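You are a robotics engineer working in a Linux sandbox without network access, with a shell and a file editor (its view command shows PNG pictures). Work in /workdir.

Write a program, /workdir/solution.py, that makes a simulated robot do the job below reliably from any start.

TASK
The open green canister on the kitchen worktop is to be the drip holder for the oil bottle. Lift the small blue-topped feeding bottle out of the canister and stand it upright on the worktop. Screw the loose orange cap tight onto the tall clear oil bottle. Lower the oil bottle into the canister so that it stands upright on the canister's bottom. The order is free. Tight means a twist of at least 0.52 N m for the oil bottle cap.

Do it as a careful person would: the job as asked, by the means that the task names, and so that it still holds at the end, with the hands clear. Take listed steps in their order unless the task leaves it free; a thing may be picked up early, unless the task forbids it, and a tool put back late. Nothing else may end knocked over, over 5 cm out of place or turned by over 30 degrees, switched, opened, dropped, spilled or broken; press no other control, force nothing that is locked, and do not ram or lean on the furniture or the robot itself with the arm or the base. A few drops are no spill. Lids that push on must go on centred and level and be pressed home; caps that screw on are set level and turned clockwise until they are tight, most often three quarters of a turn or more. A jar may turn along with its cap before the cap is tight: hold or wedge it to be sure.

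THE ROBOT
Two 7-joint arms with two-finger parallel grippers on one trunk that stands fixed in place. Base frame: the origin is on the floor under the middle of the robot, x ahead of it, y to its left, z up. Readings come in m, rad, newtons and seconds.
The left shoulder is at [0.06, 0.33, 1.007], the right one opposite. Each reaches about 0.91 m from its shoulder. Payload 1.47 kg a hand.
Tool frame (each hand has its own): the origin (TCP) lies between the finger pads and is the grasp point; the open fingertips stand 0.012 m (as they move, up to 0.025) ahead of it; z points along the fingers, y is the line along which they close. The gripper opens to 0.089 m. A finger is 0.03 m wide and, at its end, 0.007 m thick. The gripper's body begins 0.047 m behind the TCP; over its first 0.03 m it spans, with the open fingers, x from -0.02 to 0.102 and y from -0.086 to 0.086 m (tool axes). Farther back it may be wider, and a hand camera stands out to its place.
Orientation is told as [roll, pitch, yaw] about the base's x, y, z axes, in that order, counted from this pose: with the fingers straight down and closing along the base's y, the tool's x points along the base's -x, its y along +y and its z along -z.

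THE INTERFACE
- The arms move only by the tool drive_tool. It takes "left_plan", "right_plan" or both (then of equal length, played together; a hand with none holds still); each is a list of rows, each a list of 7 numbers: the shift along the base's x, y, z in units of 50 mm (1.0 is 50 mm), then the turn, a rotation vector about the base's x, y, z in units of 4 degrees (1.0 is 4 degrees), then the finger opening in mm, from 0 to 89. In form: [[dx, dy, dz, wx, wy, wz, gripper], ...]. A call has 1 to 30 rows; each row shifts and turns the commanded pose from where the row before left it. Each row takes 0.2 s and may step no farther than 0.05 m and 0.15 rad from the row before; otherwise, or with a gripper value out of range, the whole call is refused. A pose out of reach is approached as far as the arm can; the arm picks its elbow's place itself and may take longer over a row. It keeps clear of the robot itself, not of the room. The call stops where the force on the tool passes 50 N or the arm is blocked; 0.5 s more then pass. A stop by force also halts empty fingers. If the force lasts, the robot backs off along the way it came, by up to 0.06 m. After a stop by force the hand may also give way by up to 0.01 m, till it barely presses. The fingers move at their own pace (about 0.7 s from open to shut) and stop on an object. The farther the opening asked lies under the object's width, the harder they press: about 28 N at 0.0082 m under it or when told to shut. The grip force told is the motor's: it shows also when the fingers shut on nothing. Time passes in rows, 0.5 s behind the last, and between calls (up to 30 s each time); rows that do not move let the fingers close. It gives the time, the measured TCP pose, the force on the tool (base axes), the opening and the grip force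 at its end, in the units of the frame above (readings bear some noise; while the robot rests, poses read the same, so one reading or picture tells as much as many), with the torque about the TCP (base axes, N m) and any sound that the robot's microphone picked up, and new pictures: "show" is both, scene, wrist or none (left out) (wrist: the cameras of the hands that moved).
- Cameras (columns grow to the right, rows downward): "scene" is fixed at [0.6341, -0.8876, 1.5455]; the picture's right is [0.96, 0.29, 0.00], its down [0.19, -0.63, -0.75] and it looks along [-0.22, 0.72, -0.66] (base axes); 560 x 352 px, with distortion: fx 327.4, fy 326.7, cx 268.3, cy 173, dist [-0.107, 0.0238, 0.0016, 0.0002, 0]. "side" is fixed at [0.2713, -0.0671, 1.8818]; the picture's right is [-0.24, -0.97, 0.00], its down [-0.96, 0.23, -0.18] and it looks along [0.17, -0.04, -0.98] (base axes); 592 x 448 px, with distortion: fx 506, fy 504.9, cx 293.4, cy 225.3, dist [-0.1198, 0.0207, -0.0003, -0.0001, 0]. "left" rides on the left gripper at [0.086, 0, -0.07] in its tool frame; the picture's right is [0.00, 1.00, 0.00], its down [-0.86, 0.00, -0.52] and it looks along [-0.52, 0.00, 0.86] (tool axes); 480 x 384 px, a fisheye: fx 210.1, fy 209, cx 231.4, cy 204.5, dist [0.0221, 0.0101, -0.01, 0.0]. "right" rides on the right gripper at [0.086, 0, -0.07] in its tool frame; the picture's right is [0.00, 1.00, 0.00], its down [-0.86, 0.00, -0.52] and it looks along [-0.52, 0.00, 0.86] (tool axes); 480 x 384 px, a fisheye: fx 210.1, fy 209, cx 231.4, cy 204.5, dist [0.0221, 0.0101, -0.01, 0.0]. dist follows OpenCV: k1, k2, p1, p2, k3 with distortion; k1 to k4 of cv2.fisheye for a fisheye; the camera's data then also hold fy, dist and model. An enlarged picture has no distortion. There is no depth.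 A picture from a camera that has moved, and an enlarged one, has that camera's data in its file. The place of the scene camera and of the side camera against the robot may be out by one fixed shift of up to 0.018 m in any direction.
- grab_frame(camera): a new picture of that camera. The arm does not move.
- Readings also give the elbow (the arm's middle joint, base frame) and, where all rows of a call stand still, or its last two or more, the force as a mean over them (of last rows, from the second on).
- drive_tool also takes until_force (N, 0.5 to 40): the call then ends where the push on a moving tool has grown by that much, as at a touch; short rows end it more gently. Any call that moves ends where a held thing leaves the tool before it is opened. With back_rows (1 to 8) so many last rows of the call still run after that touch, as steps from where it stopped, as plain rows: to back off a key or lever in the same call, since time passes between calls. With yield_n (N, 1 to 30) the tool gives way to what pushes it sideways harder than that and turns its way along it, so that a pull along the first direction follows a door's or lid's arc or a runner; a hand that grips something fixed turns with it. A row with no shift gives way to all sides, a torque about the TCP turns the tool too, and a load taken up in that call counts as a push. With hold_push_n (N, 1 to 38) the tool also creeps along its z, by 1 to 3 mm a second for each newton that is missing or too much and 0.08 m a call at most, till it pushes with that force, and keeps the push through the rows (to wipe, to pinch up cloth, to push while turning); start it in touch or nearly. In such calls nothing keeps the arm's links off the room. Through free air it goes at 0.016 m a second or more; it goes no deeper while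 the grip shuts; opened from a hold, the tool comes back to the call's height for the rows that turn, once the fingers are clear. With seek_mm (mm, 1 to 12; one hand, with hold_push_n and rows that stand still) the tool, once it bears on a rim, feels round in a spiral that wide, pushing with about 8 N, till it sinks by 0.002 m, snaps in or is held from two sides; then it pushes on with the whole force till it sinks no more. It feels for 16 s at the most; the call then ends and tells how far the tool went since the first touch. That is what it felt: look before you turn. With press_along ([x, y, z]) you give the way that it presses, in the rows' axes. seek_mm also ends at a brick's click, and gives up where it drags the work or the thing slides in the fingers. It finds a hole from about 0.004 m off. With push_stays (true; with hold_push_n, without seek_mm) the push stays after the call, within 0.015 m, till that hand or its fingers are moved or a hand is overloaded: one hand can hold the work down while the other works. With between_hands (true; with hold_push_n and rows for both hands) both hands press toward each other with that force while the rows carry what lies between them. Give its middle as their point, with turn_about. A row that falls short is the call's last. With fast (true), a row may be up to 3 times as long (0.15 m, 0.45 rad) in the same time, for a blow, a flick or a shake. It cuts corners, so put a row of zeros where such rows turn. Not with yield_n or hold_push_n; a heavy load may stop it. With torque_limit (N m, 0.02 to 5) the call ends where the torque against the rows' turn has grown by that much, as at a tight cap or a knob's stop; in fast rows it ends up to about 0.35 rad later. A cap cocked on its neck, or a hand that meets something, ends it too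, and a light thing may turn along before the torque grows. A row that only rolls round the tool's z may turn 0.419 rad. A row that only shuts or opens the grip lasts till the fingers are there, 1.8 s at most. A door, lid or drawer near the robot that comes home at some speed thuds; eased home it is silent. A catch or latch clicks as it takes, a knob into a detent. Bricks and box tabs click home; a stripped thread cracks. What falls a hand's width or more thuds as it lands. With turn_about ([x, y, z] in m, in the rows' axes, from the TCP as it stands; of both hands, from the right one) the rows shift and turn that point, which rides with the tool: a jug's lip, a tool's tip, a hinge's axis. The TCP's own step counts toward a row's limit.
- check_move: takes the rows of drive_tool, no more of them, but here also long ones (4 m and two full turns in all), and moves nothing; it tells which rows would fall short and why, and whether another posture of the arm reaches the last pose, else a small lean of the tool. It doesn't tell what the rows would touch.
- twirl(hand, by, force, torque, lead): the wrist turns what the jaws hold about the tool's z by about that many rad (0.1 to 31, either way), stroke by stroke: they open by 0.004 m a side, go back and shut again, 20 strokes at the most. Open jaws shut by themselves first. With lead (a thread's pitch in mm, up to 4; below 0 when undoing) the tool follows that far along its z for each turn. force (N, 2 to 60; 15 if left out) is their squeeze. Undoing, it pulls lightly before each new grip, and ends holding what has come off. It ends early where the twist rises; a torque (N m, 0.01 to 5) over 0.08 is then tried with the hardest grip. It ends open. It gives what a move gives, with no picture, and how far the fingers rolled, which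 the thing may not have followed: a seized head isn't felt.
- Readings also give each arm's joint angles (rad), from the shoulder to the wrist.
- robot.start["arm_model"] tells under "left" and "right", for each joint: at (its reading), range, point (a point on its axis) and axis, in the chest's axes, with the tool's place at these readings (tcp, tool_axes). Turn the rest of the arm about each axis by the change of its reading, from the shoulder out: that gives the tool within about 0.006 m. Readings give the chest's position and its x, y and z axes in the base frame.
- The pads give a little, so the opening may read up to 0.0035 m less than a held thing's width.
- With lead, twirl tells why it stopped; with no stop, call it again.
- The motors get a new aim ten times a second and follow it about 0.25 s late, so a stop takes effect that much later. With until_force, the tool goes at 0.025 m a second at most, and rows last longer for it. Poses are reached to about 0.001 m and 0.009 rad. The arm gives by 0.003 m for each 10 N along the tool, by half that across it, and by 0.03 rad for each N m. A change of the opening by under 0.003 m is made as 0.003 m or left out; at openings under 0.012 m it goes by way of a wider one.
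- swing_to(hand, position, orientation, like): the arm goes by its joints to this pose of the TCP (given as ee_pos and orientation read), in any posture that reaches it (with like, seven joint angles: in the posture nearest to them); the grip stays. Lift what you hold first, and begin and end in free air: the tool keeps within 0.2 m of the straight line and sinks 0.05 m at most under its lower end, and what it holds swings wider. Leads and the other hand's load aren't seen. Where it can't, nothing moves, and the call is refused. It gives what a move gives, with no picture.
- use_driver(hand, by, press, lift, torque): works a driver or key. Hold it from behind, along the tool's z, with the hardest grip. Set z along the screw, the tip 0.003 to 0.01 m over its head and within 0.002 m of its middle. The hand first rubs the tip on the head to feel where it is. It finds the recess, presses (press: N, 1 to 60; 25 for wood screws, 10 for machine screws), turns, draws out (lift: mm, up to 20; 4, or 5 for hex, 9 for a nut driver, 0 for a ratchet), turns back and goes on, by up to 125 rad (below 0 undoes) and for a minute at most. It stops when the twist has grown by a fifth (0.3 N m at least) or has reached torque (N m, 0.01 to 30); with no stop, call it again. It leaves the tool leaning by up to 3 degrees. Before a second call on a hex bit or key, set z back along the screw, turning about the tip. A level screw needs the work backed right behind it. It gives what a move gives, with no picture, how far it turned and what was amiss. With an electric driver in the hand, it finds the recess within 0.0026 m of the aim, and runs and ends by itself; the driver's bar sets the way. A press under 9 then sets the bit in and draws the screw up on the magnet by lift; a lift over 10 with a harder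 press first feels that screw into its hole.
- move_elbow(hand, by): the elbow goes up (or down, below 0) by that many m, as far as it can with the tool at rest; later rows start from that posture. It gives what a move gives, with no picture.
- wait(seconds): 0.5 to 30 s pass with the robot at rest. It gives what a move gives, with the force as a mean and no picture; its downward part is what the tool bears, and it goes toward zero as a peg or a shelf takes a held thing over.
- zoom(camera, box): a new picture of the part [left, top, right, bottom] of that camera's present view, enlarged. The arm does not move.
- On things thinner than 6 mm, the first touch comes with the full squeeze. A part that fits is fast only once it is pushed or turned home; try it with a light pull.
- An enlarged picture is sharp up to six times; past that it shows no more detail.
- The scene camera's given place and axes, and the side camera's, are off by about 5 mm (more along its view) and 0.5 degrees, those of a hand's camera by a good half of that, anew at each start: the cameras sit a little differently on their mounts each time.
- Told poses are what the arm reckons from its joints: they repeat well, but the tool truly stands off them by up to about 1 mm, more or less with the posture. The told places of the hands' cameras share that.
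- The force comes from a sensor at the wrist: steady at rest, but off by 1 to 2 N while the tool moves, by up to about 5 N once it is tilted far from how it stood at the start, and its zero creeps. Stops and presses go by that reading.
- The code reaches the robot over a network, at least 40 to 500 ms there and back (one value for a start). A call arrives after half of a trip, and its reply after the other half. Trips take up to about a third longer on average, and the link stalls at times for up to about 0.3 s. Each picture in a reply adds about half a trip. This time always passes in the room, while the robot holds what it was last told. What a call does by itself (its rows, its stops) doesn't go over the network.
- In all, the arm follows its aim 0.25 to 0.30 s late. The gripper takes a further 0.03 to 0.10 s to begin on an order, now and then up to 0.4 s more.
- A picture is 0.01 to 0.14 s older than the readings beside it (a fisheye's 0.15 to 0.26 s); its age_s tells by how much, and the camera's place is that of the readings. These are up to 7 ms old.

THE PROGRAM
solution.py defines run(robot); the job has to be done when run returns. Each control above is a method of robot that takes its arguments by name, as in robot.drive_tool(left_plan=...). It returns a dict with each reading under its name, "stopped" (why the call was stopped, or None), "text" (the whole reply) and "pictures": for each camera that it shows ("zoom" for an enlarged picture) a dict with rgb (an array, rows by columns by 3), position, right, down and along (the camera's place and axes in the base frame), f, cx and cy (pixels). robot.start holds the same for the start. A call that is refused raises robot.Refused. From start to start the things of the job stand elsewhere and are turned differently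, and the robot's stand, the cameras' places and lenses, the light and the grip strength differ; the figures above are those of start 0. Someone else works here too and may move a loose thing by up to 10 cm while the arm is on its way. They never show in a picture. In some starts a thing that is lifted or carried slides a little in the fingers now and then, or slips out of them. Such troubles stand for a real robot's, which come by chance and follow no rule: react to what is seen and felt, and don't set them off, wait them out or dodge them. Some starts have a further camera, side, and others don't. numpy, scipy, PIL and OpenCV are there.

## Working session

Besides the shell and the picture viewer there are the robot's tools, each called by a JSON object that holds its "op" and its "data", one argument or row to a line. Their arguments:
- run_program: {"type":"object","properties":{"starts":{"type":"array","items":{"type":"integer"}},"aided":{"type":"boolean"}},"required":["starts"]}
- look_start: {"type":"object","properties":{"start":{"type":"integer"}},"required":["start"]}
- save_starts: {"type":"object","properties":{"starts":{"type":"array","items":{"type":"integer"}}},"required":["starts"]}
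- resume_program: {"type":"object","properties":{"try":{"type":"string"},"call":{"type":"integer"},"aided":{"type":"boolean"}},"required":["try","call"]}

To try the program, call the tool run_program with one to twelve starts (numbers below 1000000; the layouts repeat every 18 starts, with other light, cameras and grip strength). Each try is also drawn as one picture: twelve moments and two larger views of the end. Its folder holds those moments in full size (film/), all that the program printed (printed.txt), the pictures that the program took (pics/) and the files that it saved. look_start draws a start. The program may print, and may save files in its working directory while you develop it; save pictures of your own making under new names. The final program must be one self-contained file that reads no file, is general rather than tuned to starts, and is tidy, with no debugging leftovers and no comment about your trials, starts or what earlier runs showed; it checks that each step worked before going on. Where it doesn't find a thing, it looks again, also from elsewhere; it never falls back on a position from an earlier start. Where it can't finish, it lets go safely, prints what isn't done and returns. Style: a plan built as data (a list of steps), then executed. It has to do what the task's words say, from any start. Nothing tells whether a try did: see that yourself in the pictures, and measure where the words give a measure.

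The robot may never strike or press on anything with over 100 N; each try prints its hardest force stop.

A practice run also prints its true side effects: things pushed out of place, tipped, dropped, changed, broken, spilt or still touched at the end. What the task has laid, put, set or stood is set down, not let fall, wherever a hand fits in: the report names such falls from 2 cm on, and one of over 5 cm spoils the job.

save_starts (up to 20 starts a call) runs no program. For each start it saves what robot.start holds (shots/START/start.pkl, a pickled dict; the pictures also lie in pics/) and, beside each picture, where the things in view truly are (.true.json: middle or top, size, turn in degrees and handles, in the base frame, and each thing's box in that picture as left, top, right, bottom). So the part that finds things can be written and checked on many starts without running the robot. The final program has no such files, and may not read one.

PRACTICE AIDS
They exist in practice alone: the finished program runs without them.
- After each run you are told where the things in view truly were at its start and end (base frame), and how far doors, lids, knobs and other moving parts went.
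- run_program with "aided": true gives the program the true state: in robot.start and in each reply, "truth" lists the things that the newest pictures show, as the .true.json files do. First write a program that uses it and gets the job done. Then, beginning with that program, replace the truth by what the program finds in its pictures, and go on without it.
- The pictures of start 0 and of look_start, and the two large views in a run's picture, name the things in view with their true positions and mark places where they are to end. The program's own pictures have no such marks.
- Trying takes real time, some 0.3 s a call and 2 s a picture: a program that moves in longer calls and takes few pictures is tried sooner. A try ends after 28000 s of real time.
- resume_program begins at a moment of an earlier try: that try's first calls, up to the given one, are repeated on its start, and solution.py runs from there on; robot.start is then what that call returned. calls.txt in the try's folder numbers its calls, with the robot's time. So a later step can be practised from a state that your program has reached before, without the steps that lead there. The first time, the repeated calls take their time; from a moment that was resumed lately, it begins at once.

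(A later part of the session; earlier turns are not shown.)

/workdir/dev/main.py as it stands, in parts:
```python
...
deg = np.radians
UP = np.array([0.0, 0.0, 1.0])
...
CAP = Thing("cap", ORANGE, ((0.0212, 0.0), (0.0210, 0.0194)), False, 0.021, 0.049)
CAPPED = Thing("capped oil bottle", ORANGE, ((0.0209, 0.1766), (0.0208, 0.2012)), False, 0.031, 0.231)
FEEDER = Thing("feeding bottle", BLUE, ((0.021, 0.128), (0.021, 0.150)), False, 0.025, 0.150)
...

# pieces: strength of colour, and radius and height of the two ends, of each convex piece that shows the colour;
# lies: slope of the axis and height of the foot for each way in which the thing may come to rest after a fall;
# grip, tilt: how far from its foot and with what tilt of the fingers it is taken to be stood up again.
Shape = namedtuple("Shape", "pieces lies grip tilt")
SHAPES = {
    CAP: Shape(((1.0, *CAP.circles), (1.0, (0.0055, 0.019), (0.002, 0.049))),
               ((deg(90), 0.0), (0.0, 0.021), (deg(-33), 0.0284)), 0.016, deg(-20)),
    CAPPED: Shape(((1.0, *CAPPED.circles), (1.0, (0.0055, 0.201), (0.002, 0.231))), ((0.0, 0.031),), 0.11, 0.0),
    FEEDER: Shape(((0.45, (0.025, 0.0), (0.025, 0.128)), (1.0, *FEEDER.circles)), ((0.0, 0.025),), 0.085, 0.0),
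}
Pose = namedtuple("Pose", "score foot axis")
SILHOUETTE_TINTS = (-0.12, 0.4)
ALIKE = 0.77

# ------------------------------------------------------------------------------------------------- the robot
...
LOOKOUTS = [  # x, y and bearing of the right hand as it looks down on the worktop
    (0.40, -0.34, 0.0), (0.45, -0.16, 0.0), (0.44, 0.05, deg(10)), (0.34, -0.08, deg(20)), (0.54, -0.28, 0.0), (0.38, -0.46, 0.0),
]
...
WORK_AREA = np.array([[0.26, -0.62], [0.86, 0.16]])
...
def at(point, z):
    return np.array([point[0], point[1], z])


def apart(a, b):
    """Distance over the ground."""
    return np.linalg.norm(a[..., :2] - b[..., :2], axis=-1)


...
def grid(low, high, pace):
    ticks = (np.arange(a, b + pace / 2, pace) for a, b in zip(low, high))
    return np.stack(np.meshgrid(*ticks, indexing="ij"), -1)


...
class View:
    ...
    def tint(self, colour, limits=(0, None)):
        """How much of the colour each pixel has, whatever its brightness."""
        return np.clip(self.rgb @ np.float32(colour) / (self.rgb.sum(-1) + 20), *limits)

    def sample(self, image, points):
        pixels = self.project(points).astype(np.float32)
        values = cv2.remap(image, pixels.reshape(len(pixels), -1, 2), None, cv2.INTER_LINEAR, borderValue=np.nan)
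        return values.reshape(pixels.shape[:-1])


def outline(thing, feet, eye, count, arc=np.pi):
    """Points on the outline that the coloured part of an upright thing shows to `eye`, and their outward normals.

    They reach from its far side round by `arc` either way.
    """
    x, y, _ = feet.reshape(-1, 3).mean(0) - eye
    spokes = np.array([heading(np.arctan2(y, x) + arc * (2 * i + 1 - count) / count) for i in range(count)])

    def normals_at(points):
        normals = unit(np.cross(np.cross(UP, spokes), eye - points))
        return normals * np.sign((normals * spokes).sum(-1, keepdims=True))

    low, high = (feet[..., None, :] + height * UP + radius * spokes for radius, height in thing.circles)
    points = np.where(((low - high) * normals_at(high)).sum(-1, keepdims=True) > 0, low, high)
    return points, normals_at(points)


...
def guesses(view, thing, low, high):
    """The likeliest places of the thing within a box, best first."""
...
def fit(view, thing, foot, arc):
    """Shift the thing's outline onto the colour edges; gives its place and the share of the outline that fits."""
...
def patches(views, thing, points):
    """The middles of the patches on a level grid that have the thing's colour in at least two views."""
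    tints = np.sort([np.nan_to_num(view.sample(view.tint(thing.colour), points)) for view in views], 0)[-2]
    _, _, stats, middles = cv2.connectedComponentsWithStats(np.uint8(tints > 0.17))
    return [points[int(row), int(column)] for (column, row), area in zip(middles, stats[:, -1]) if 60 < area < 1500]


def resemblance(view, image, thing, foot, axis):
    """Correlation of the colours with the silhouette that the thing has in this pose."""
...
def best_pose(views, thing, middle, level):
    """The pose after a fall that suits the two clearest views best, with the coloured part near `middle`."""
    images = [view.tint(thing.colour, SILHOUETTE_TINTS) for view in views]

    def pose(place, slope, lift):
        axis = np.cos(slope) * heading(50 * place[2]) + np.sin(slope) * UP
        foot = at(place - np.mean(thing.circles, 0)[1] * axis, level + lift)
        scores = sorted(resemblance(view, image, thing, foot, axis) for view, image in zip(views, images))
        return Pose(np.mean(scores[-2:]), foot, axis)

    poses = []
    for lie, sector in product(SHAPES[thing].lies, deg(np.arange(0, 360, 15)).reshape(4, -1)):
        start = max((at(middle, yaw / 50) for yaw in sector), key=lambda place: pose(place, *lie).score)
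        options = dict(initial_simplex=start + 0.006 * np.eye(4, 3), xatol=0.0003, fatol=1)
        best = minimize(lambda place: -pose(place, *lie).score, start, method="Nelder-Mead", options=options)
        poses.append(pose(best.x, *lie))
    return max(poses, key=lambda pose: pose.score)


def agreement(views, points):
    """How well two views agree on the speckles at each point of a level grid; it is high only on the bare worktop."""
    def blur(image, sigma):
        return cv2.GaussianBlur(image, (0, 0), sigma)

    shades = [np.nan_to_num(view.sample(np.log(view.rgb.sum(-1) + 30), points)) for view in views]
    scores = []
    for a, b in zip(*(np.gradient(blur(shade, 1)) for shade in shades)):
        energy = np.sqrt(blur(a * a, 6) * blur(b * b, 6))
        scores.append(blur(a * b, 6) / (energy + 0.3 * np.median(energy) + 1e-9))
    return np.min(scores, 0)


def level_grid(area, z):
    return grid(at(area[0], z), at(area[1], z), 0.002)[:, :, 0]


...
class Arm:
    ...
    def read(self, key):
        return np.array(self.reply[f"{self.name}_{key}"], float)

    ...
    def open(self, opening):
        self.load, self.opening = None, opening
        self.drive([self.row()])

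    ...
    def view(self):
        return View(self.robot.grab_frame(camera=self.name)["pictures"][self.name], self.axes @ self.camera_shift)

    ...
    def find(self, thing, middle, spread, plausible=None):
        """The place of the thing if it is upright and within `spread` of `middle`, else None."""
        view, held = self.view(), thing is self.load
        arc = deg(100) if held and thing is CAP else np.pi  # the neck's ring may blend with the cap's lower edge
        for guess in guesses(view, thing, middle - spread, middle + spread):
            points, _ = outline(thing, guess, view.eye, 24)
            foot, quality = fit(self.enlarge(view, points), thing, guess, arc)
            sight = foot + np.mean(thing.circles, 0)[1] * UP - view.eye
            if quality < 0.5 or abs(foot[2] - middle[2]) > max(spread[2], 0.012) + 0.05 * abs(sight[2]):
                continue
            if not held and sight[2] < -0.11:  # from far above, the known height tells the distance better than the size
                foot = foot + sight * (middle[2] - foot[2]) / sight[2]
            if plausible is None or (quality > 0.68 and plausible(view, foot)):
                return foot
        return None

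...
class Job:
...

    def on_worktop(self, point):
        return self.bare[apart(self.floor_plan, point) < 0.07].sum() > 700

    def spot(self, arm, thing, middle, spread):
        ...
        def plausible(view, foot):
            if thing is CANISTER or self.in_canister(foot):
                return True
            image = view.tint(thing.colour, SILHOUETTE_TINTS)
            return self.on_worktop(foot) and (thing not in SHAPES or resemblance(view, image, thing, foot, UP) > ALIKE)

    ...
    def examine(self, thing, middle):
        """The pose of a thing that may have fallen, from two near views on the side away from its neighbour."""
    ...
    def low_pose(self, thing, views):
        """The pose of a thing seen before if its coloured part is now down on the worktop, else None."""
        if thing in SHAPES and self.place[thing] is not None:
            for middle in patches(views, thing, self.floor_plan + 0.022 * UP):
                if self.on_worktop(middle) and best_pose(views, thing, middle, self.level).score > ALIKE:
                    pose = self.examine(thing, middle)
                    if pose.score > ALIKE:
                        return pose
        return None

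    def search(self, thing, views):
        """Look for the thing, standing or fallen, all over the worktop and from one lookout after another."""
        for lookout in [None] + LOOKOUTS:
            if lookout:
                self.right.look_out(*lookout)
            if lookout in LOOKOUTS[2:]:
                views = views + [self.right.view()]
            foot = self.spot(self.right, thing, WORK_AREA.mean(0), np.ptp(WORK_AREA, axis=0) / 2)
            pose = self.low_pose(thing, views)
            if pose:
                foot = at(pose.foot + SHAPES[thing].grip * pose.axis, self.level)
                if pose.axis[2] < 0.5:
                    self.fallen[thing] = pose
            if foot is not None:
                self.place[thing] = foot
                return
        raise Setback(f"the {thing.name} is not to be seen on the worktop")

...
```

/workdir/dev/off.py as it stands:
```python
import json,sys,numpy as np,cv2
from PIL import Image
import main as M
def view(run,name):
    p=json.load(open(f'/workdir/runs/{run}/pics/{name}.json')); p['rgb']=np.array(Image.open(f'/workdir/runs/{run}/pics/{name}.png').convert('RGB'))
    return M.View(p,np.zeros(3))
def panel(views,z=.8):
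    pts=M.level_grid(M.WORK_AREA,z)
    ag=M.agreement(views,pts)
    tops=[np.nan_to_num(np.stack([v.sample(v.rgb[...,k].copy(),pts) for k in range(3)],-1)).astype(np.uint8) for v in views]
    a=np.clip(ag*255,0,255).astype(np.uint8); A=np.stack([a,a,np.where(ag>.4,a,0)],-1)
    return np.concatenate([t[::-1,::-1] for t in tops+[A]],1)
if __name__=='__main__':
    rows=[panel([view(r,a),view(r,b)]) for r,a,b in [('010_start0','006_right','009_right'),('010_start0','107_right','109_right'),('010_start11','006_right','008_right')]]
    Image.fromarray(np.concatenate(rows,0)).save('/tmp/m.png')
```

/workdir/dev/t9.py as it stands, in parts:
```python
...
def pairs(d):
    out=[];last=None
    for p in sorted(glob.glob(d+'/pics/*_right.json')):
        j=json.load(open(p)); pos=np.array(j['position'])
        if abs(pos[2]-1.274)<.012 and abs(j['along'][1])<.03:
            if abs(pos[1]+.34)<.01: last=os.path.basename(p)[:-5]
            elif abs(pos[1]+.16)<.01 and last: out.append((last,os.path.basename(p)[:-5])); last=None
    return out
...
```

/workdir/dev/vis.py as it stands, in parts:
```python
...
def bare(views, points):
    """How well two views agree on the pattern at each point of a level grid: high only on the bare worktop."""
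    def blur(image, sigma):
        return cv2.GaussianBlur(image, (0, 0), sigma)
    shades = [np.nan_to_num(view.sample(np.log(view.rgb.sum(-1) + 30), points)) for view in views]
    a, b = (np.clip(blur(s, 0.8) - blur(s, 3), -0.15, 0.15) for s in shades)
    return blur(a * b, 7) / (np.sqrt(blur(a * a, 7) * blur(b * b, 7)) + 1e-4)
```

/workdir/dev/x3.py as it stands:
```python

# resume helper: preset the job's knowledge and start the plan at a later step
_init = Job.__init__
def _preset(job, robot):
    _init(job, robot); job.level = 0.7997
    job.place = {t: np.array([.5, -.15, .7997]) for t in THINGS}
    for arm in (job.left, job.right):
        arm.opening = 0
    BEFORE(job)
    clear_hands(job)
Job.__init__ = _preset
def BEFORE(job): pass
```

View /workdir/dev/t18.png

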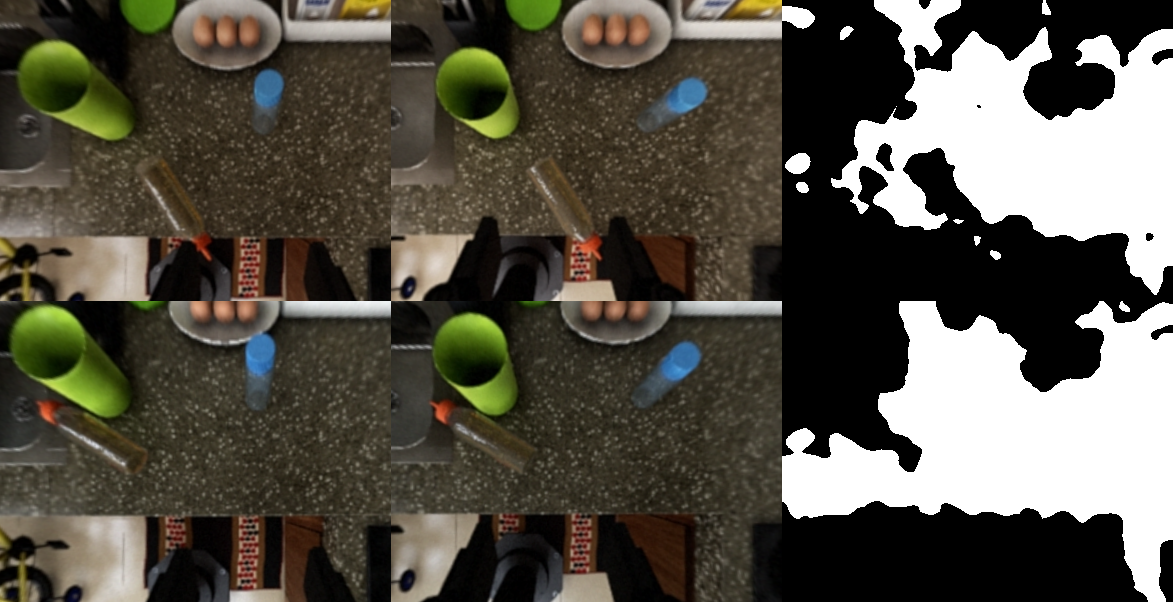

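```bash
cd /workdir/dev && cat > t19.py <<'EOF'
import sys,glob,os,numpy as np,cv2,main as M,off,t9
from multiprocessing import Pool
def one(run):
    try: ps=t9.pairs('/workdir/runs/'+run)
    except Exception: return []
    out=[]
    plan=M.level_grid(M.WORK_AREA,.8)
    for k,names in enumerate(ps[:2]):
        vs=[off.view(run,n) for n in names]
        pts=plan+.022*M.UP
        t=np.sort([np.nan_to_num(v.sample(v.tint(M.ORANGE),pts)) for v in vs],0)[-2]
        n,lab,st,mid=cv2.connectedComponentsWithStats(np.uint8(t>.17))
        for i in range(1,n):
            if 60<st[i,-1]<1500:
                p=pts[int(mid[i,1]),int(mid[i,0])]
                out.append((run,k,p[0],p[1],np.percentile(t[lab==i],75),st[i,-1],(t[lab==i]>.26).sum()))
    return out
if __name__=='__main__':
    runs=[os.path.basename(d) for d in sorted(glob.glob('/workdir/runs/0[23][2-8]*'))]
    R=sum(Pool(4).map(one,runs),[])
    cap=[r for r in R if r[1]==0 and .41<r[2]<.54 and -.07<r[3]<.02 and r[5]>250]
    egg=[r for r in R if r[2]>.72 and -.36<r[3]<-.18]
    print(len(cap),'cap p75',np.round(np.percentile([r[4] for r in cap],[0,3,10,50,100]),2),'area>.26',np.percentile([r[6] for r in cap],[0,3,10,50,100]))
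    print(len(egg),'egg p75',np.round(np.percentile([r[4] for r in egg],[0,50,90,97,100]),2),'area>.26',np.percentile([r[6] for r in egg],[0,50,90,97,100]))
    print(sorted((round(r[4],2),r[0]) for r in cap)[:5]); print(sorted((round(r[4],2),r[0]) for r in egg)[-5:])
EOF
python3 t19.py; grep -h -A12 "POSE capped oil bottle . s 0.78" ../runs/*/out.txt | grep "POSE\| r n" | cut -c1-150 | head
```

```text
53 cap p75 [0.31 0.33 0.37 0.41 0.45] area>.26 [244.   267.92 323.   386.   433.  ]
137 egg p75 [0.18 0.19 0.2  0.22 0.34] area>.26 [ 0.    0.    5.4  12.92 48.  ]
[(np.float32(0.31), '035_start8'), (np.float32(0.33), '025_start44'), (np.float32(0.33), '025_start50'), (np.float32(0.33), '028_start68'), (np.float32(0.35), '027_start62')]
[(np.float32(0.22), '025_start51'), (np.float32(0.23), '028_start65'), (np.float32(0.23), '028_start75'), (np.float32(0.25), '033_start10'), (np.float32(0.34), '033_start5')]
    POSE capped oil bottle 7 s 0.78 mid [758.0, -203.7, 830.7] slope 0 yaw 4
  t230.4 r n12  [777.3, -278.1, 1079.7] att [9.1, 29.6] F [-0.5, 0.4, 0.1] Mz -0.04 w 60.4 j7 -0.59  
  t232.2 r n5  [757.8, -159.2, 1080.0] att [9.0, 30.1] F [-0.5, 0.5, 0.3] Mz -0.04 w 60.4 j7 -0.41  
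    POSE capped oil bottle 2 s 0.53 mid [776.4, -252.1, 830.7] slope 0 yaw 29
    POSE capped oil bottle 6 s 0.78 mid [757.9, -257.4, 830.6] slope 0 yaw 8
  t324.5 r n14  [845.5, -294.2, 1082.0] att [4.7, 29.9] F [0.1, 0.5, -0.3] Mz -0.05 w 60.1 j7 0.05 el [33.6, -31.9, 111.7]  
  t329.6 r n13  [400.3, -339.3, 1169.4] att [0.1, 30.2] F [-0.2, 0.8, -0.1] Mz -0.06 w 60.1 j7 -0.34 el [-10.6, -22.7, 123.2]  
  t333.2 r n2  [400.8, -339.3, 1169.7] att [0.1, 30.1] F [-0.2, 0.7, -0.2] Mz -0.05 w 60.1 j7 -0.34 el [-10.5, -22.7, 123.2]  
  t335.9 r n2  [400.5, -339.2, 1170.1] att [-0.1, 30.0] F [-0.4, 0.4, -0.4] Mz -0.03 w 60.1 j7 -0.53 el [-7.1, -16.0, 121.4]  
```

```bash
cd /workdir && python3 - <<'EOF'
p='dev/main.py'
s=open(p).read()
def rep(a,b):
    global s
    assert s.count(a)==1,a
    s=s.replace(a,b)
rep('''# pieces: strength of colour, and radius and height of the two ends, of each convex piece that shows the colour;
# lies: slope of the axis and height of the foot for each way in which the thing may come to rest after a fall;
# grip, tilt: how far from its foot and with what tilt of the fingers it is taken to be stood up again.
Shape = namedtuple("Shape", "pieces lies grip tilt")
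SHAPES = {
    CAP: Shape(((1.0, *CAP.circles), (1.0, (0.0055, 0.019), (0.002, 0.049))),
               ((deg(90), 0.0), (0.0, 0.021), (deg(-33), 0.0284)), 0.016, deg(-20)),
    CAPPED: Shape(((1.0, *CAPPED.circles), (1.0, (0.0055, 0.201), (0.002, 0.231))), ((0.0, 0.031),), 0.11, 0.0),
    FEEDER: Shape(((0.45, (0.025, 0.0), (0.025, 0.128)), (1.0, *FEEDER.circles)), ((0.0, 0.025),), 0.085, 0.0),
}
''','''# tint: how much of its colour the coloured part has at the least;
# pieces: strength of colour, and radius and height of the two ends, of each convex piece that shows the colour;
# lies: slope of the axis and height of the foot for each way in which the thing may come to rest after a fall;
# grip, tilt: how far from its foot and with what tilt of the fingers it is taken to be stood up again.
Shape = namedtuple("Shape", "tint pieces lies grip tilt")
SHAPES = {
    CAP: Shape(0.24, ((1.0, *CAP.circles), (1.0, (0.0055, 0.019), (0.002, 0.049))),
               ((deg(90), 0.0), (0.0, 0.021), (deg(-33), 0.0284)), 0.016, deg(-20)),
    CAPPED: Shape(0.24, ((1.0, *CAPPED.circles), (1.0, (0.0055, 0.201), (0.002, 0.231))), ((0.0, 0.031),), 0.11, 0.0),
    FEEDER: Shape(0.17, ((0.45, (0.025, 0.0), (0.025, 0.128)), (1.0, *FEEDER.circles)), ((0.0, 0.025),), 0.085, 0.0),
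}
''')
rep('ALIKE = 0.77\n','WORTH_A_LOOK, ALIKE = 0.65, 0.77\n')
rep('np.uint8(tints > 0.17)','np.uint8(tints > SHAPES[thing].tint)')
rep('''    def on_worktop(self, point):
        return self.bare[apart(self.floor_plan, point) < 0.07].sum() > 700
''','''    def on_worktop(self, point, overhang=0.0):
        return self.bare[apart(self.floor_plan, point) < 0.07 + overhang].sum() > 700
''')
rep('''        if thing in SHAPES and self.place[thing] is not None:
            for middle in patches(views, thing, self.floor_plan + 0.022 * UP):
                if self.on_worktop(middle) and best_pose(views, thing, middle, self.level).score > ALIKE:
                    pose = self.examine(thing, middle)
                    if pose.score > ALIKE:
                        return pose
        return None
''','''        for middle in patches(views, thing, self.floor_plan + 0.022 * UP):
            if self.on_worktop(middle, thing.height / 3) and best_pose(views, thing, middle, self.level).score > WORTH_A_LOOK:
                pose = self.examine(thing, middle)
                if pose.score > ALIKE:
                    return pose
        return None
''')
rep('"""The pose of a thing seen before if its coloured part is now down on the worktop, else None."""','"""The pose of the thing if its coloured part is down on the worktop, else None."""')
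rep('''        for lookout in [None] + LOOKOUTS:
''','''        former = self.place[thing]
        for lookout in [None] + LOOKOUTS:
''')
rep('''            pose = self.low_pose(thing, views)
            if pose:
''','''            in_doubt = former is not None and (foot is None or thing is CAP or apart(foot, former) > 0.01)
            pose = in_doubt and thing in SHAPES and self.low_pose(thing, views)
            if pose:
''')
open(p,'w').write(s)
EOF
cat dev/mkr.sh; sed -n 146,156p runs/035_start8/calls.txt | cut -c1-100; grep -n "END level" runs/035_start[48]/out.txt | tail -30 | awk -F: '{print $1,$2}' | tr '\n' ' '; sed -n 143,151p runs/035_start4/calls.txt | cut -c1-100
```

```text
# mkr.sh PHASE LASTSTEP [extra.py] : build a resume version
cd /workdir/dev
if [ "$1" = 1 ]; then T="(CANISTER, FEEDER, BOTTLE, CAP)"; F="find the things"; else T="(CANISTER, FEEDER, CAPPED)"; F="find the things again"; fi
(cat main.py trace.py x3.py; echo "THINGS = $T"; echo "_n = [s.name for s in PLAN]; PLAN[:] = PLAN[_n.index('$F'):_n.index('$2') + 1]"; [ -n "$3" ] && cat $3) > ../solution.py
python3 -c "import ast;ast.parse(open('/workdir/solution.py').read())"
146 164.4 s grab_frame
147 164.6 s zoom
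148 167.5 s drive_tool
149 168.3 s drive_tool
150 170.1 s drive_tool
151 171.3 s drive_tool
152 174.7 s drive_tool
153 175.8 s drive_tool
154 176.6 s swing_to
155 177.6 s drive_tool
156 182.2 s swing_to
runs/035_start4/out.txt 2 runs/035_start4/out.txt 20 runs/035_start4/out.txt 40 runs/035_start4/out.txt 51 runs/035_start4/out.txt 60 runs/035_start4/out.txt 81 runs/035_start4/out.txt 96 runs/035_start4/out.txt 101 runs/035_start4/out.txt 112 runs/035_start4/out.txt 127 runs/035_start4/out.txt 144 runs/035_start4/out.txt 161 runs/035_start4/out.txt 188 runs/035_start4/out.txt 207 runs/035_start8/out.txt 2 runs/035_start8/out.txt 20 runs/035_start8/out.txt 40 runs/035_start8/out.txt 51 runs/035_start8/out.txt 60 runs/035_start8/out.txt 81 runs/035_start8/out.txt 96 runs/035_start8/out.txt 101 runs/035_start8/out.txt 112 runs/035_start8/out.txt 127 runs/035_start8/out.txt 144 runs/035_start8/out.txt 161 runs/035_start8/out.txt 188 runs/035_start8/out.txt 207 143 204.6 s drive_tool
144 205.7 s drive_tool
145 207.9 s drive_tool
146 209.4 s drive_tool
147 210.8 s drive_tool
148 212.3 s drive_tool
149 215.9 s drive_tool
150 217.2 s drive_tool
151 218.3 s swing_to
```

```bash
cd /workdir && cat dev/x3.py; sh dev/mkr.sh 2 "check the result" && echo built
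```

```text
# resume helper: preset the job's knowledge and start the plan at a later step
_init = Job.__init__
def _preset(job, robot):
    _init(job, robot); job.level = 0.7997
    job.place = {t: np.array([.5, -.15, .7997]) for t in THINGS}
    for arm in (job.left, job.right):
        arm.opening = 0
    BEFORE(job)
    clear_hands(job)
Job.__init__ = _preset
def BEFORE(job): pass
built
```

{"op": "resume_program", "data": {
  "try": "runs/035_start4",
  "call": 153
}}

```text
start 4: the program ran to its end; ended at 832 s after 551 calls; force stops 0; side effects: none; picture: runs/036_start4/film.png
truly, at the start (base frame, m): feeding bottle middle [0.69, -0.04, 0.879], turned -90.0 degrees; terrazzo worktop top [0.61, -0.23, 0.8], turned -90.0 degrees; oil bottle middle [0.612, -0.339, 0.899], turned -167.0 degrees; canister middle [0.69, -0.04, 0.871], turned -90.0 degrees
truly, at the end (base frame, m): feeding bottle middle [0.678, -0.356, 0.875], turned -90.0 degrees; terrazzo worktop top [0.61, -0.23, 0.8], turned -90.0 degrees; oil bottle middle [0.555, -0.145, 0.83], turned 159.0 degrees; canister middle [0.691, -0.039, 0.871], turned -92.0 degrees
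truly, parts that move: rice cooker lever slides from 0 (shut) to 18 (open) mm: -0 at the start, -0 to -0 on the way, -0 at the end; kitchen tap lever turns from 0 (shut) to 85 (open) degrees: -0 at the start, -0 to -0 on the way, -0 at the end
Setback in 'find the things again': the capped oil bottle is not to be seen on the worktop.
Setback in 'find the things again': the capped oil bottle is not to be seen on the worktop.
Setback in 'find the things again': the capped oil bottle is not to be seen on the worktop.
Setback in 'find the things again': the capped oil bottle is not to be seen on the worktop.
Not done: find the things again; take hold of the feeding bottle; stand it on the worktop; take hold of the capped bottle; lower it into the canister; check the result.
```

{"op": "resume_program", "data": {
  "try": "runs/035_start8",
  "call": 156
}}

```text
start 8: the program ran to its end; ended at 413 s after 357 calls; force stops 0; side effects: none; picture: runs/037_start8/film.png
truly, at the start (base frame, m): feeding bottle middle [0.64, -0.04, 0.879], turned -90.0 degrees; terrazzo worktop top [0.56, -0.23, 0.8], turned -90.0 degrees; oil bottle middle [0.49, -0.138, 0.899], turned -41.0 degrees; canister middle [0.64, -0.04, 0.871], turned -90.0 degrees; oil bottle cap middle [0.47, -0.05, 0.81], turned -90.0 degrees
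truly, at the end (base frame, m): feeding bottle middle [0.626, -0.365, 0.875], turned -90.0 degrees; terrazzo worktop top [0.56, -0.23, 0.8], turned -90.0 degrees; oil bottle middle [0.45, -0.185, 0.83], turned -57.0 degrees; canister middle [0.64, -0.04, 0.871], turned -90.0 degrees; oil bottle cap middle [0.372, -0.236, 0.83], turned -57.0 degrees
Setback in 'find the things again': the capped oil bottle is not to be seen on the worktop.
Setback in 'find the things again': the capped oil bottle is not to be seen on the worktop.
Setback in 'find the things again': the capped oil bottle is not to be seen on the worktop.
Setback in 'find the things again': the capped oil bottle is not to be seen on the worktop.
Not done: find the things again; take hold of the feeding bottle; stand it on the worktop; take hold of the capped bottle; lower it into the canister; check the result.
```

```bash
cd /workdir; for r in 036_start4 037_start8; do echo == $r; grep "POSE\|EXC\|STOP" runs/$r/out.txt | cut -c1-170 | head -24; done; ls runs/037_start8/pics | head -40 | tr '\n' ' '
```

```text
== 036_start4
    POSE feeding bottle 3 s 0.48 mid [705.0, -386.1, 824.7] slope 0 yaw -53
    POSE capped oil bottle 2 s 0.29 mid [467.5, -430.7, 830.7] slope 0 yaw -177
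    POSE capped oil bottle 2 s 0.47 mid [366.5, -499.9, 830.7] slope 0 yaw 59
    POSE capped oil bottle 2 s 0.46 mid [359.3, -496.4, 830.7] slope 0 yaw 54
    POSE capped oil bottle 2 s 0.76 mid [599.1, -27.1, 830.7] slope 0 yaw 62
    POSE capped oil bottle 2 s 0.81 mid [589.3, -34.0, 830.7] slope 0 yaw 58
  t299.4 r n25 {'until_force': 3} [555.8, -172.5, 830.9] att [-109.8, -0.2] F [-0.5, -0.3, -1.8] Mz 0.01 w 56.3 j7 1.99 el [18.3, -22.8, 125.8] STOP stopped in row 14 (ri
    POSE capped oil bottle 2 s 0.30 mid [380.0, -515.4, 830.7] slope 0 yaw 88
    POSE capped oil bottle 2 s 0.46 mid [326.8, -421.6, 830.7] slope 0 yaw 0
    POSE capped oil bottle 2 s 0.76 mid [573.6, -116.9, 830.7] slope 0 yaw 71
    POSE capped oil bottle 2 s 0.64 mid [689.2, -10.0, 830.7] slope 0 yaw -162
    POSE capped oil bottle 2 s 0.30 mid [380.0, -515.4, 830.7] slope 0 yaw 88
    POSE capped oil bottle 2 s 0.46 mid [326.8, -421.6, 830.7] slope 0 yaw 0
    POSE capped oil bottle 2 s 0.76 mid [573.6, -116.9, 830.7] slope 0 yaw 71
    POSE capped oil bottle 2 s 0.64 mid [688.6, -7.0, 830.7] slope 0 yaw -160
    POSE capped oil bottle 2 s 0.30 mid [380.0, -515.4, 830.7] slope 0 yaw 88
    POSE capped oil bottle 2 s 0.46 mid [326.8, -421.6, 830.7] slope 0 yaw 0
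    POSE capped oil bottle 2 s 0.76 mid [573.6, -116.9, 830.7] slope 0 yaw 71
    POSE capped oil bottle 2 s 0.63 mid [689.8, -12.1, 830.7] slope 0 yaw -163
    POSE capped oil bottle 3 s 0.45 mid [382.0, -449.4, 830.7] slope 0 yaw 69
    POSE capped oil bottle 3 s 0.30 mid [380.0, -515.4, 830.7] slope 0 yaw 88
    POSE capped oil bottle 3 s 0.46 mid [488.7, -210.8, 830.7] slope 0 yaw 176
    POSE capped oil bottle 3 s 0.46 mid [488.7, -209.2, 830.7] slope 0 yaw 177
    POSE capped oil bottle 3 s 0.46 mid [326.8, -421.6, 830.7] slope 0 yaw 0
== 037_start8
    POSE feeding bottle 3 s 0.53 mid [644.7, -396.7, 824.7] slope 0 yaw -62
    POSE capped oil bottle 2 s 0.49 mid [314.5, -497.6, 830.7] slope 0 yaw 55
    POSE capped oil bottle 2 s 0.48 mid [279.0, -426.0, 830.7] slope 0 yaw 1
    POSE capped oil bottle 2 s 0.75 mid [447.9, -191.4, 830.7] slope 0 yaw -145
    POSE capped oil bottle 2 s 0.70 mid [451.0, -188.2, 830.7] slope 0 yaw -147
    POSE capped oil bottle 2 s 0.49 mid [314.5, -497.6, 830.7] slope 0 yaw 55
    POSE capped oil bottle 2 s 0.48 mid [279.0, -426.0, 830.7] slope 0 yaw 1
    POSE capped oil bottle 2 s 0.75 mid [447.9, -191.4, 830.7] slope 0 yaw -145
    POSE capped oil bottle 2 s 0.67 mid [449.5, -194.8, 830.7] slope 0 yaw -149
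    POSE capped oil bottle 2 s 0.49 mid [314.5, -497.6, 830.7] slope 0 yaw 55
    POSE capped oil bottle 2 s 0.48 mid [279.0, -426.0, 830.7] slope 0 yaw 1
    POSE capped oil bottle 2 s 0.75 mid [447.9, -191.4, 830.7] slope 0 yaw -145
    POSE capped oil bottle 2 s 0.68 mid [447.1, -191.3, 830.7] slope 0 yaw -147
    POSE capped oil bottle 3 s 0.47 mid [283.2, -389.3, 830.7] slope 0 yaw 8
    POSE capped oil bottle 3 s 0.49 mid [314.5, -497.6, 830.7] slope 0 yaw 55
    POSE capped oil bottle 3 s 0.75 mid [447.4, -190.7, 830.7] slope 0 yaw -145
    POSE capped oil bottle 2 s 0.72 mid [450.7, -188.3, 830.7] slope 0 yaw -147
    POSE capped oil bottle 3 s 0.47 mid [324.9, -457.7, 830.7] slope 0 yaw 60
    POSE capped oil bottle 6 s 0.36 mid [367.7, -403.1, 830.7] slope 0 yaw -94
EXC Setback('the capped oil bottle is not to be seen on the worktop')
    POSE capped oil bottle 2 s 0.46 mid [324.5, -342.6, 830.7] slope 0 yaw -62
    POSE capped oil bottle 2 s 0.76 mid [448.9, -192.4, 830.7] slope 0 yaw -146
    POSE capped oil bottle 2 s 0.68 mid [446.1, -189.9, 830.7] slope 0 yaw -146
    POSE capped oil bottle 2 s 0.46 mid [324.5, -342.6, 830.7] slope 0 yaw -62
194_right.json 194_right.png 196_right.json 196_right.png 197_right.json 197_right.png 199_right.json 199_right.png 200_zoom.json 200_zoom.png 201_right.json 201_right.png 202_right.json 202_right.png 203_zoom.json 203_zoom.png 204_zoom.json 204_zoom.png 205_zoom.json 205_zoom.png 207_right.json 207_right.png 208_right.json 208_right.png 209_zoom.json 209_zoom.png 210_zoom.json 210_zoom.png 211_zoom.json 211_zoom.png 213_right.json 213_right.png 214_right.json 214_right.png 215_zoom.json 215_zoom.png 216_zoom.json 216_zoom.png 217_zoom.json 217_zoom.png 
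```

```bash
cd /workdir && cat > dev/t20.py <<'EOF'
import sys,glob,os,json,numpy as np,cv2,main as M,off
def near(run):
    out=[]
    for f in sorted(glob.glob(f'/workdir/runs/{run}/pics/*_zoom.json')):
        n=os.path.basename(f)[:-5]; v=off.view(run,n)
        if v.eye[2]<1.21: out.append(n)
    return out
if __name__=='__main__':
    rows=[]
    for run in ('036_start4','037_start8'):
        ns=near(run); print(run,ns[:12])
        ims=[cv2.resize(cv2.imread(f'/workdir/runs/{run}/pics/{n}.png'),(260,260)) for n in ns[:4]]
        rows.append(np.hstack(ims))
    cv2.imwrite('t20.png',np.vstack(rows))
EOF
cd dev && python3 t20.py
```

```text
036_start4 ['231_zoom', '234_zoom', '270_zoom', '273_zoom', '284_zoom', '287_zoom', '297_zoom', '300_zoom', '310_zoom', '313_zoom', '324_zoom', '327_zoom']
037_start8 ['231_zoom', '234_zoom', '244_zoom', '247_zoom', '256_zoom', '259_zoom', '270_zoom', '273_zoom', '318_zoom', '321_zoom', '331_zoom', '334_zoom']
```

View /workdir/dev/t20.png

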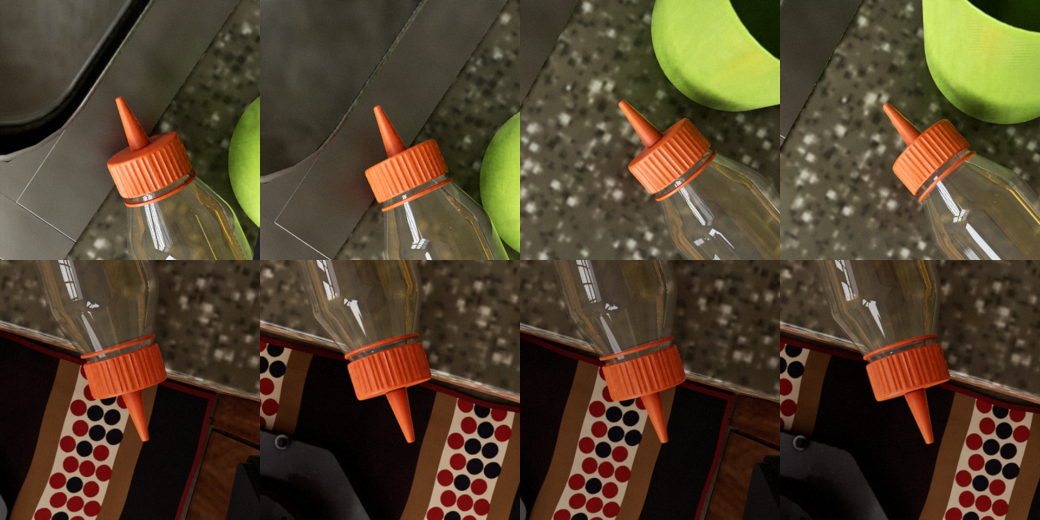

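```bash
cd /workdir/dev && cat > t21.py <<'EOF'
import numpy as np,cv2,main as M,off,t9
C=M.CAPPED
cases=[('036_start4',('231_zoom','234_zoom'),(.644,.062)),('036_start4',('270_zoom','273_zoom'),(.602,-.032)),('037_start8',('231_zoom','234_zoom'),(.372,-.24)),('037_start8',('244_zoom','247_zoom'),(.372,-.24))]
base=M.SHAPES[C]
noz=(1.0,(0.0055,0.201),(0.002,0.231))
models={'old':base.pieces,
 'gap':((0.4,*C.circles),(1.0,(0.0212,0.1818),(0.021,0.2012)),noz),
 'caponly':((1.0,(0.0212,0.1818),(0.021,0.2012)),noz)}
for name,pieces in models.items():
    M.SHAPES[C]=base._replace(pieces=pieces)
    for run,ns,m in cases:
        vs=[off.view(run,n) for n in ns]
        out=[]
        for d in ((0,0),(.01,0),(0,-.012)):
            p=M.best_pose(vs,C,np.array([m[0]+d[0],m[1]+d[1],.822]),.7997); mid=p.foot+.099*p.axis
            out.append('%.2f (%.0f,%.0f) y%d'%(p.score,*(1000*mid[:2]),np.degrees(np.arctan2(p.axis[1],p.axis[0]))))
        print(name,run,out)
EOF
python3 t21.py; grep -n "POSE\| r n" ../runs/036_start4/out.txt | sed -n 40,52p | cut -c1-130
```

```text
old 036_start4 ['0.81 (589,-34) y57', '0.81 (589,-34) y57', '0.65 (731,59) y-171']
old 036_start4 ['0.84 (570,-125) y70', '0.84 (570,-125) y70', '0.84 (570,-125) y70']
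old 037_start8 ['0.66 (449,-194) y-149', '0.60 (368,-332) y87', '0.64 (449,-185) y-146']
old 037_start8 ['0.67 (450,-195) y-149', '0.61 (368,-332) y87', '0.59 (372,-151) y-89']
gap 036_start4 ['0.84 (589,-34) y58', '0.84 (589,-34) y58', '0.66 (733,62) y-169']
gap 036_start4 ['0.86 (569,-125) y70', '0.67 (633,49) y-110', '0.86 (569,-125) y69']
gap 037_start8 ['0.74 (451,-188) y-147', '0.61 (380,-150) y-93', '0.61 (381,-150) y-93']
gap 037_start8 ['0.76 (452,-189) y-147', '0.61 (369,-335) y87', '0.76 (451,-188) y-146']
caponly 036_start4 ['0.70 (587,-38) y57', '0.78 (586,-31) y55', '0.64 (735,60) y-170']
caponly 036_start4 ['0.83 (569,-125) y70', '0.66 (632,49) y-109', '0.82 (569,-125) y70']
caponly 037_start8 ['0.71 (451,-189) y-147', '0.59 (383,-149) y-94', '0.60 (369,-336) y88']
caponly 037_start8 ['0.73 (451,-189) y-147', '0.73 (451,-189) y-147', '0.60 (369,-336) y88']
113:    POSE capped oil bottle 2 s 0.76 mid [573.6, -116.9, 830.7] slope 0 yaw 71
114:  t343.4 r n11  [516.2, 9.3, 1079.9] att [29.4, 30.3] F [-0.3, 0.0, 0.2] Mz -0.02 w 68.0 j7 -0.46 el [0.2, -14.5, 123.3]  
116:  t345.9 r n4  [494.0, -89.7, 1079.7] att [29.5, 29.9] F [0.2, 0.3, -0.2] Mz -0.01 w 68.0 j7 -0.65 el [-3.0, -17.0, 124.2]  
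118:    POSE capped oil bottle 2 s 0.64 mid [688.6, -7.0, 830.7] slope 0 yaw -160
119:  t349.3 r n6  [450.3, -160.1, 1170.2] att [0.2, 29.8] F [0.0, 0.7, -0.2] Mz -0.05 w 68.0 j7 -0.18 el [-5.6, -13.6, 120.1]  
126:    POSE capped oil bottle 2 s 0.30 mid [380.0, -515.4, 830.7] slope 0 yaw 88
127:    POSE capped oil bottle 2 s 0.46 mid [326.8, -421.6, 830.7] slope 0 yaw 0
128:    POSE capped oil bottle 2 s 0.76 mid [573.6, -116.9, 830.7] slope 0 yaw 71
129:  t355.1 r n7  [516.1, 9.8, 1079.7] att [29.4, 30.3] F [-0.1, 0.4, 0.3] Mz -0.03 w 68.0 j7 -0.46 el [0.2, -14.4, 123.2]  
131:  t357.7 r n4  [493.8, -90.0, 1079.8] att [29.3, 30.0] F [-0.1, 0.3, -0.2] Mz -0.03 w 68.0 j7 -0.66 el [-3.1, -16.6, 123.8]  
133:    POSE capped oil bottle 2 s 0.63 mid [689.8, -12.1, 830.7] slope 0 yaw -163
134:  t361.0 r n6  [439.9, 50.1, 1169.6] att [10.2, 30.2] F [-0.3, 0.4, -0.4] Mz -0.03 w 68.0 j7 0.07 el [-3.5, -12.2, 119.8]  
141:    POSE capped oil bottle 3 s 0.45 mid [382.0, -449.4, 830.7] slope 0 yaw 69
```

```bash
cd /workdir && python3 - <<'EOF'
p='dev/main.py'
s=open(p).read()
def rep(a,b):
    global s
    assert s.count(a)==1,a
    s=s.replace(a,b)
rep('''    CAPPED: Shape(0.24, ((1.0, *CAPPED.circles), (1.0, (0.0055, 0.201), (0.002, 0.231))), ((0.0, 0.031),), 0.11, 0.0),
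''','''    CAPPED: Shape(0.24, ((0.4, *CAPPED.circles), (1.0, (0.021, 0.182), (0.021, 0.201)), (1.0, (0.0055, 0.201), (0.002, 0.231))),
                  ((0.0, 0.031),), 0.11, 0.0),
''')
rep('WORTH_A_LOOK, ALIKE = 0.65, 0.77\n','ALIKE_UPRIGHT, ALIKE_FALLEN = 0.77, 0.70\n')
rep('resemblance(view, image, thing, foot, UP) > ALIKE)','resemblance(view, image, thing, foot, UP) > ALIKE_UPRIGHT)')
rep('.score > WORTH_A_LOOK:','.score > ALIKE_FALLEN:')
rep('if pose.score > ALIKE:','if pose.score > ALIKE_FALLEN:')
rep('''    poses = []
    for lie, sector in product(SHAPES[thing].lies, deg(np.arange(0, 360, 15)).reshape(4, -1)):
        start = max((at(middle, yaw / 50) for yaw in sector), key=lambda place: pose(place, *lie).score)
        options = dict(initial_simplex=start + 0.006 * np.eye(4, 3), xatol=0.0003, fatol=1)
        best = minimize(lambda place: -pose(place, *lie).score, start, method="Nelder-Mead", options=options)
        poses.append(pose(best.x, *lie))
    return max(poses, key=lambda pose: pose.score)
''','''    def refined(point, lie, yaws):
        start = max((at(point, yaw / 50) for yaw in yaws), key=lambda place: pose(place, *lie).score)
        options = dict(initial_simplex=start + 0.006 * np.eye(4, 3), xatol=0.0003, fatol=1)
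        return minimize(lambda place: -pose(place, *lie).score, start, method="Nelder-Mead", options=options).x, lie

    sectors = deg(np.arange(0, 360, 15)).reshape(4, -1)
    for _ in range(2):
        fits = [refined(middle, lie, yaws) for lie, yaws in product(SHAPES[thing].lies, sectors)]
        middle, lie = max(fits, key=lambda found: pose(found[0], *found[1]).score)
    return pose(middle, *lie)
''')
open(p,'w').write(s)
EOF
cd dev && python3 - <<'EOF'
s=open('t21.py').read()
s=s.replace("for name,pieces in models.items():","for name,pieces in [('new',base.pieces)]:")
exec(s)
EOF
cat > t22.py <<'EOF'
import sys,glob,os,numpy as np,cv2,main as M,off,t9
from multiprocessing import Pool
def one(run):
    out=[]
    ps=t9.pairs('/workdir/runs/'+run)
    for k,things in ((1,[M.CAPPED]),(len(ps)-1,[M.CAPPED])):
        for name in ps[k]:
            v=off.view(run,name)
            for thing in things:
                mid=M.at(M.WORK_AREA.mean(0),.8); sp=M.at(np.ptp(M.WORK_AREA,axis=0)/2,0)
                for n,g in enumerate(M.guesses(v,thing,mid-sp,mid+sp)):
                    f,q=M.fit(v,thing,g,np.pi)
                    s=f+np.mean(thing.circles,0)[1]*M.UP-v.eye; f=f+s*(.8-f[2])/s[2]
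                    if q>.6: out.append((n==0 and q>.75 and f[0]<.72,M.resemblance(v,v.tint(thing.colour,M.SILHOUETTE_TINTS),thing,f,M.UP)))
    return out
if __name__=='__main__':
    runs=[os.path.basename(d) for d in sorted(glob.glob('/workdir/runs/028*')) if '71' not in d]
    R=sum(Pool(4).map(one,runs),[])
    print('true',np.round(sorted(r[1] for r in R if r[0])[:6],2),'false',np.round(sorted(r[1] for r in R if not r[0])[-4:],2))
EOF
python3 t22.py
```

```text
new 036_start4 ['0.84 (589,-34) y58', '0.84 (589,-34) y57', '0.66 (733,63) y-169']
new 036_start4 ['0.86 (571,-126) y71', '0.86 (571,-126) y71', '0.86 (571,-126) y71']
new 037_start8 ['0.73 (451,-188) y-146', '0.73 (450,-188) y-146', '0.74 (451,-189) y-147']
new 037_start8 ['0.76 (450,-188) y-146', '0.76 (451,-188) y-146', '0.76 (451,-188) y-146']
true [0.71 0.73 0.75 0.77 0.8  0.82] false [0.66 0.67 0.68 0.72]
```

```bash
cd /workdir && python3 - <<'EOF'
p='dev/main.py'
s=open(p).read()
a=s.index('    def refined(point, lie, yaws):'); b=s.index('def agreement(views, points):')
s=s[:a]+'''    poses, points = [], grid(middle[:2] - 0.01, middle[:2] + 0.01, 0.01).reshape(-1, 2)
    for lie, sector in product(SHAPES[thing].lies, deg(np.arange(0, 360, 15)).reshape(4, -1)):
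        start = max((at(point, yaw / 50) for point, yaw in product(points, sector)), key=lambda place: pose(place, *lie).score)
        options = dict(initial_simplex=start + 0.006 * np.eye(4, 3), xatol=0.0003, fatol=1)
        best = minimize(lambda place: -pose(place, *lie).score, start, method="Nelder-Mead", options=options)
        poses.append(pose(best.x, *lie))
    return max(poses, key=lambda pose: pose.score)


'''+s[b:]
open(p,'w').write(s)
EOF
cd dev && for k in 0.4 0.7 1.0; do sed "s/((0.4, \*CAPPED.circles)/(($k, *CAPPED.circles)/" main.py > /tmp/main.py; echo "strength $k"; cp t21.py t22.py t9.py off.py /tmp/; (cd /tmp; sed -i "s/for name,pieces in models.items():/for name,pieces in [('new',base.pieces)]:/" t21.py; PYTHONPATH=/tmp:/workdir/dev python3 t21.py | cut -c1-110; PYTHONPATH=/tmp:/workdir/dev python3 t22.py); done
```

```text
strength 0.4
strength 0.7
strength 1.0Traceback (most recent call last):
  File "/tmp/t21.py", line 1, in <module>
    import numpy as np,cv2,main as M,off,t9
ModuleNotFoundError: No module named 'cv2'
Traceback (most recent call last):
  File "/tmp/t22.py", line 1, in <module>
    import sys,glob,os,numpy as np,cv2,main as M,off,t9
ModuleNotFoundError: No module named 'cv2'
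Traceback (most recent call last):
  File "/tmp/t21.py", line 1, in <module>
    import numpy as np,cv2,main as M,off,t9
ModuleNotFoundError: No module named 'cv2'
Traceback (most recent call last):
  File "/tmp/t22.py", line 1, in <module>
    import sys,glob,os,numpy as np,cv2,main as M,off,t9
ModuleNotFoundError: No module named 'cv2'
Traceback (most recent call last):
  File "/tmp/t21.py", line 1, in <module>
    import numpy as np,cv2,main as M,off,t9
ModuleNotFoundError: No module named 'cv2'
Traceback (most recent call last):
  File "/tmp/t22.py", line 1, in <module>
    import sys,glob,os,numpy as np,cv2,main as M,off,t9
ModuleNotFoundError: No module named 'cv2'
```

```bash
cd /workdir/dev && mkdir -p /tmp/w && cp t21.py t22.py t9.py off.py /tmp/w/ && sed -i "s/for name,pieces in models.items():/for name,pieces in [('new',base.pieces)]:/" /tmp/w/t21.py && for k in 0.4 0.7 1.0; do sed "s/((0.4, \*CAPPED.circles)/(($k, *CAPPED.circles)/" main.py > /tmp/w/main.py; rm -rf /tmp/w/__pycache__; echo "strength $k"; (cd /tmp/w; export PYTHONPATH=$PYTHONPATH:/workdir/dev; python3 t21.py | cut -c1-110; python3 t22.py); done
```

```text
strength 0.4
new 036_start4 ['0.66 (689,122) y-123', '0.66 (689,122) y-123', '0.84 (591,-35) y59']
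new 036_start4 ['0.85 (569,-125) y69', '0.85 (569,-125) y69', '0.86 (571,-125) y71']
new 037_start8 ['0.73 (451,-189) y-147', '0.73 (451,-189) y-147', '0.73 (451,-189) y-147']
new 037_start8 ['0.76 (451,-188) y-146', '0.76 (451,-188) y-146', '0.76 (451,-188) y-146']
true [0.71 0.73 0.75 0.77 0.8  0.82] false [0.66 0.67 0.68 0.72]
strength 0.7
new 036_start4 ['0.66 (731,62) y-169', '0.66 (731,62) y-169', '0.84 (589,-34) y58']
new 036_start4 ['0.85 (570,-125) y70', '0.85 (570,-125) y70', '0.85 (571,-126) y71']
new 037_start8 ['0.73 (451,-188) y-147', '0.73 (451,-188) y-147', '0.73 (451,-189) y-147']
new 037_start8 ['0.75 (451,-188) y-147', '0.75 (451,-188) y-147', '0.75 (451,-188) y-147']
true [0.73 0.74 0.77 0.79 0.81 0.82] false [0.66 0.67 0.68 0.71]
strength 1.0
new 036_start4 ['0.65 (731,62) y-169', '0.65 (731,62) y-169', '0.82 (589,-34) y58']
new 036_start4 ['0.84 (572,-125) y71', '0.84 (572,-125) y71', '0.84 (570,-125) y70']
new 037_start8 ['0.66 (450,-194) y-149', '0.66 (450,-194) y-149', '0.67 (447,-191) y-146']
new 037_start8 ['0.67 (450,-195) y-149', '0.67 (450,-195) y-149', '0.68 (446,-190) y-146']
true [0.73 0.75 0.77 0.79 0.81 0.82] false [0.65 0.66 0.67 0.7 ]
```

```bash
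cd /workdir && python3 - <<'EOF'
p='dev/main.py'
s=open(p).read()
def rep(a,b):
    global s
    assert s.count(a)==1,a
    s=s.replace(a,b)
rep('((0.4, *CAPPED.circles)','((0.6, *CAPPED.circles)')
a=s.index('        for middle in patches(views, thing, self.floor_plan + 0.022 * UP):'); b=s.index('    def search(self, thing, views):')
s=s[:a]+'''        for middle in patches(views, thing, self.floor_plan + 0.025 * UP):
            if self.on_worktop(middle, thing.height / 3):
                pose = best_pose(views, thing, middle, self.level)
                if pose.score > ALIKE_FALLEN:
                    pose = self.examine(thing, pose.foot + colour_height(thing) * pose.axis)
                if pose.score > ALIKE_FALLEN:
                    return pose
        return None

'''+s[b:]
rep('place - np.mean(thing.circles, 0)[1] * axis','place - colour_height(thing) * axis')
rep('foot + np.mean(thing.circles, 0)[1] * UP - view.eye','foot + colour_height(thing) * UP - view.eye')
rep('''def outline(thing, feet, eye, count, arc=np.pi):''','''def colour_height(thing):
    return np.mean(thing.circles, 0)[1]


def outline(thing, feet, eye, count, arc=np.pi):''')
open(p,'w').write(s)
EOF
sh dev/mkr.sh 2 "check the result" && echo built
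```

```text
built
```

{"op": "resume_program", "data": {
  "try": "runs/035_start4",
  "call": 153
}}

```text
start 4: the program ran to its end; ended at 518 s after 202 calls; force stops 0; side effects: none; picture: runs/038_start4/film.png
truly, at the start (base frame, m): feeding bottle middle [0.69, -0.04, 0.879], turned -90.0 degrees; terrazzo worktop top [0.61, -0.23, 0.8], turned -90.0 degrees; oil bottle middle [0.612, -0.339, 0.899], turned -167.0 degrees; canister middle [0.69, -0.04, 0.871], turned -90.0 degrees
truly, at the end (base frame, m): feeding bottle middle [0.678, -0.356, 0.875], turned -90.0 degrees; terrazzo worktop top [0.61, -0.23, 0.8], turned -90.0 degrees; oil bottle middle [0.696, -0.034, 0.903], turned -122.0 degrees; canister middle [0.691, -0.039, 0.871], turned -92.0 degrees; oil bottle cap middle [0.696, -0.034, 0.996], turned 27.0 degrees
truly, parts that move: rice cooker lever slides from 0 (shut) to 18 (open) mm: -0 at the start, -0 to -0 on the way, -0 at the end
Done.
```

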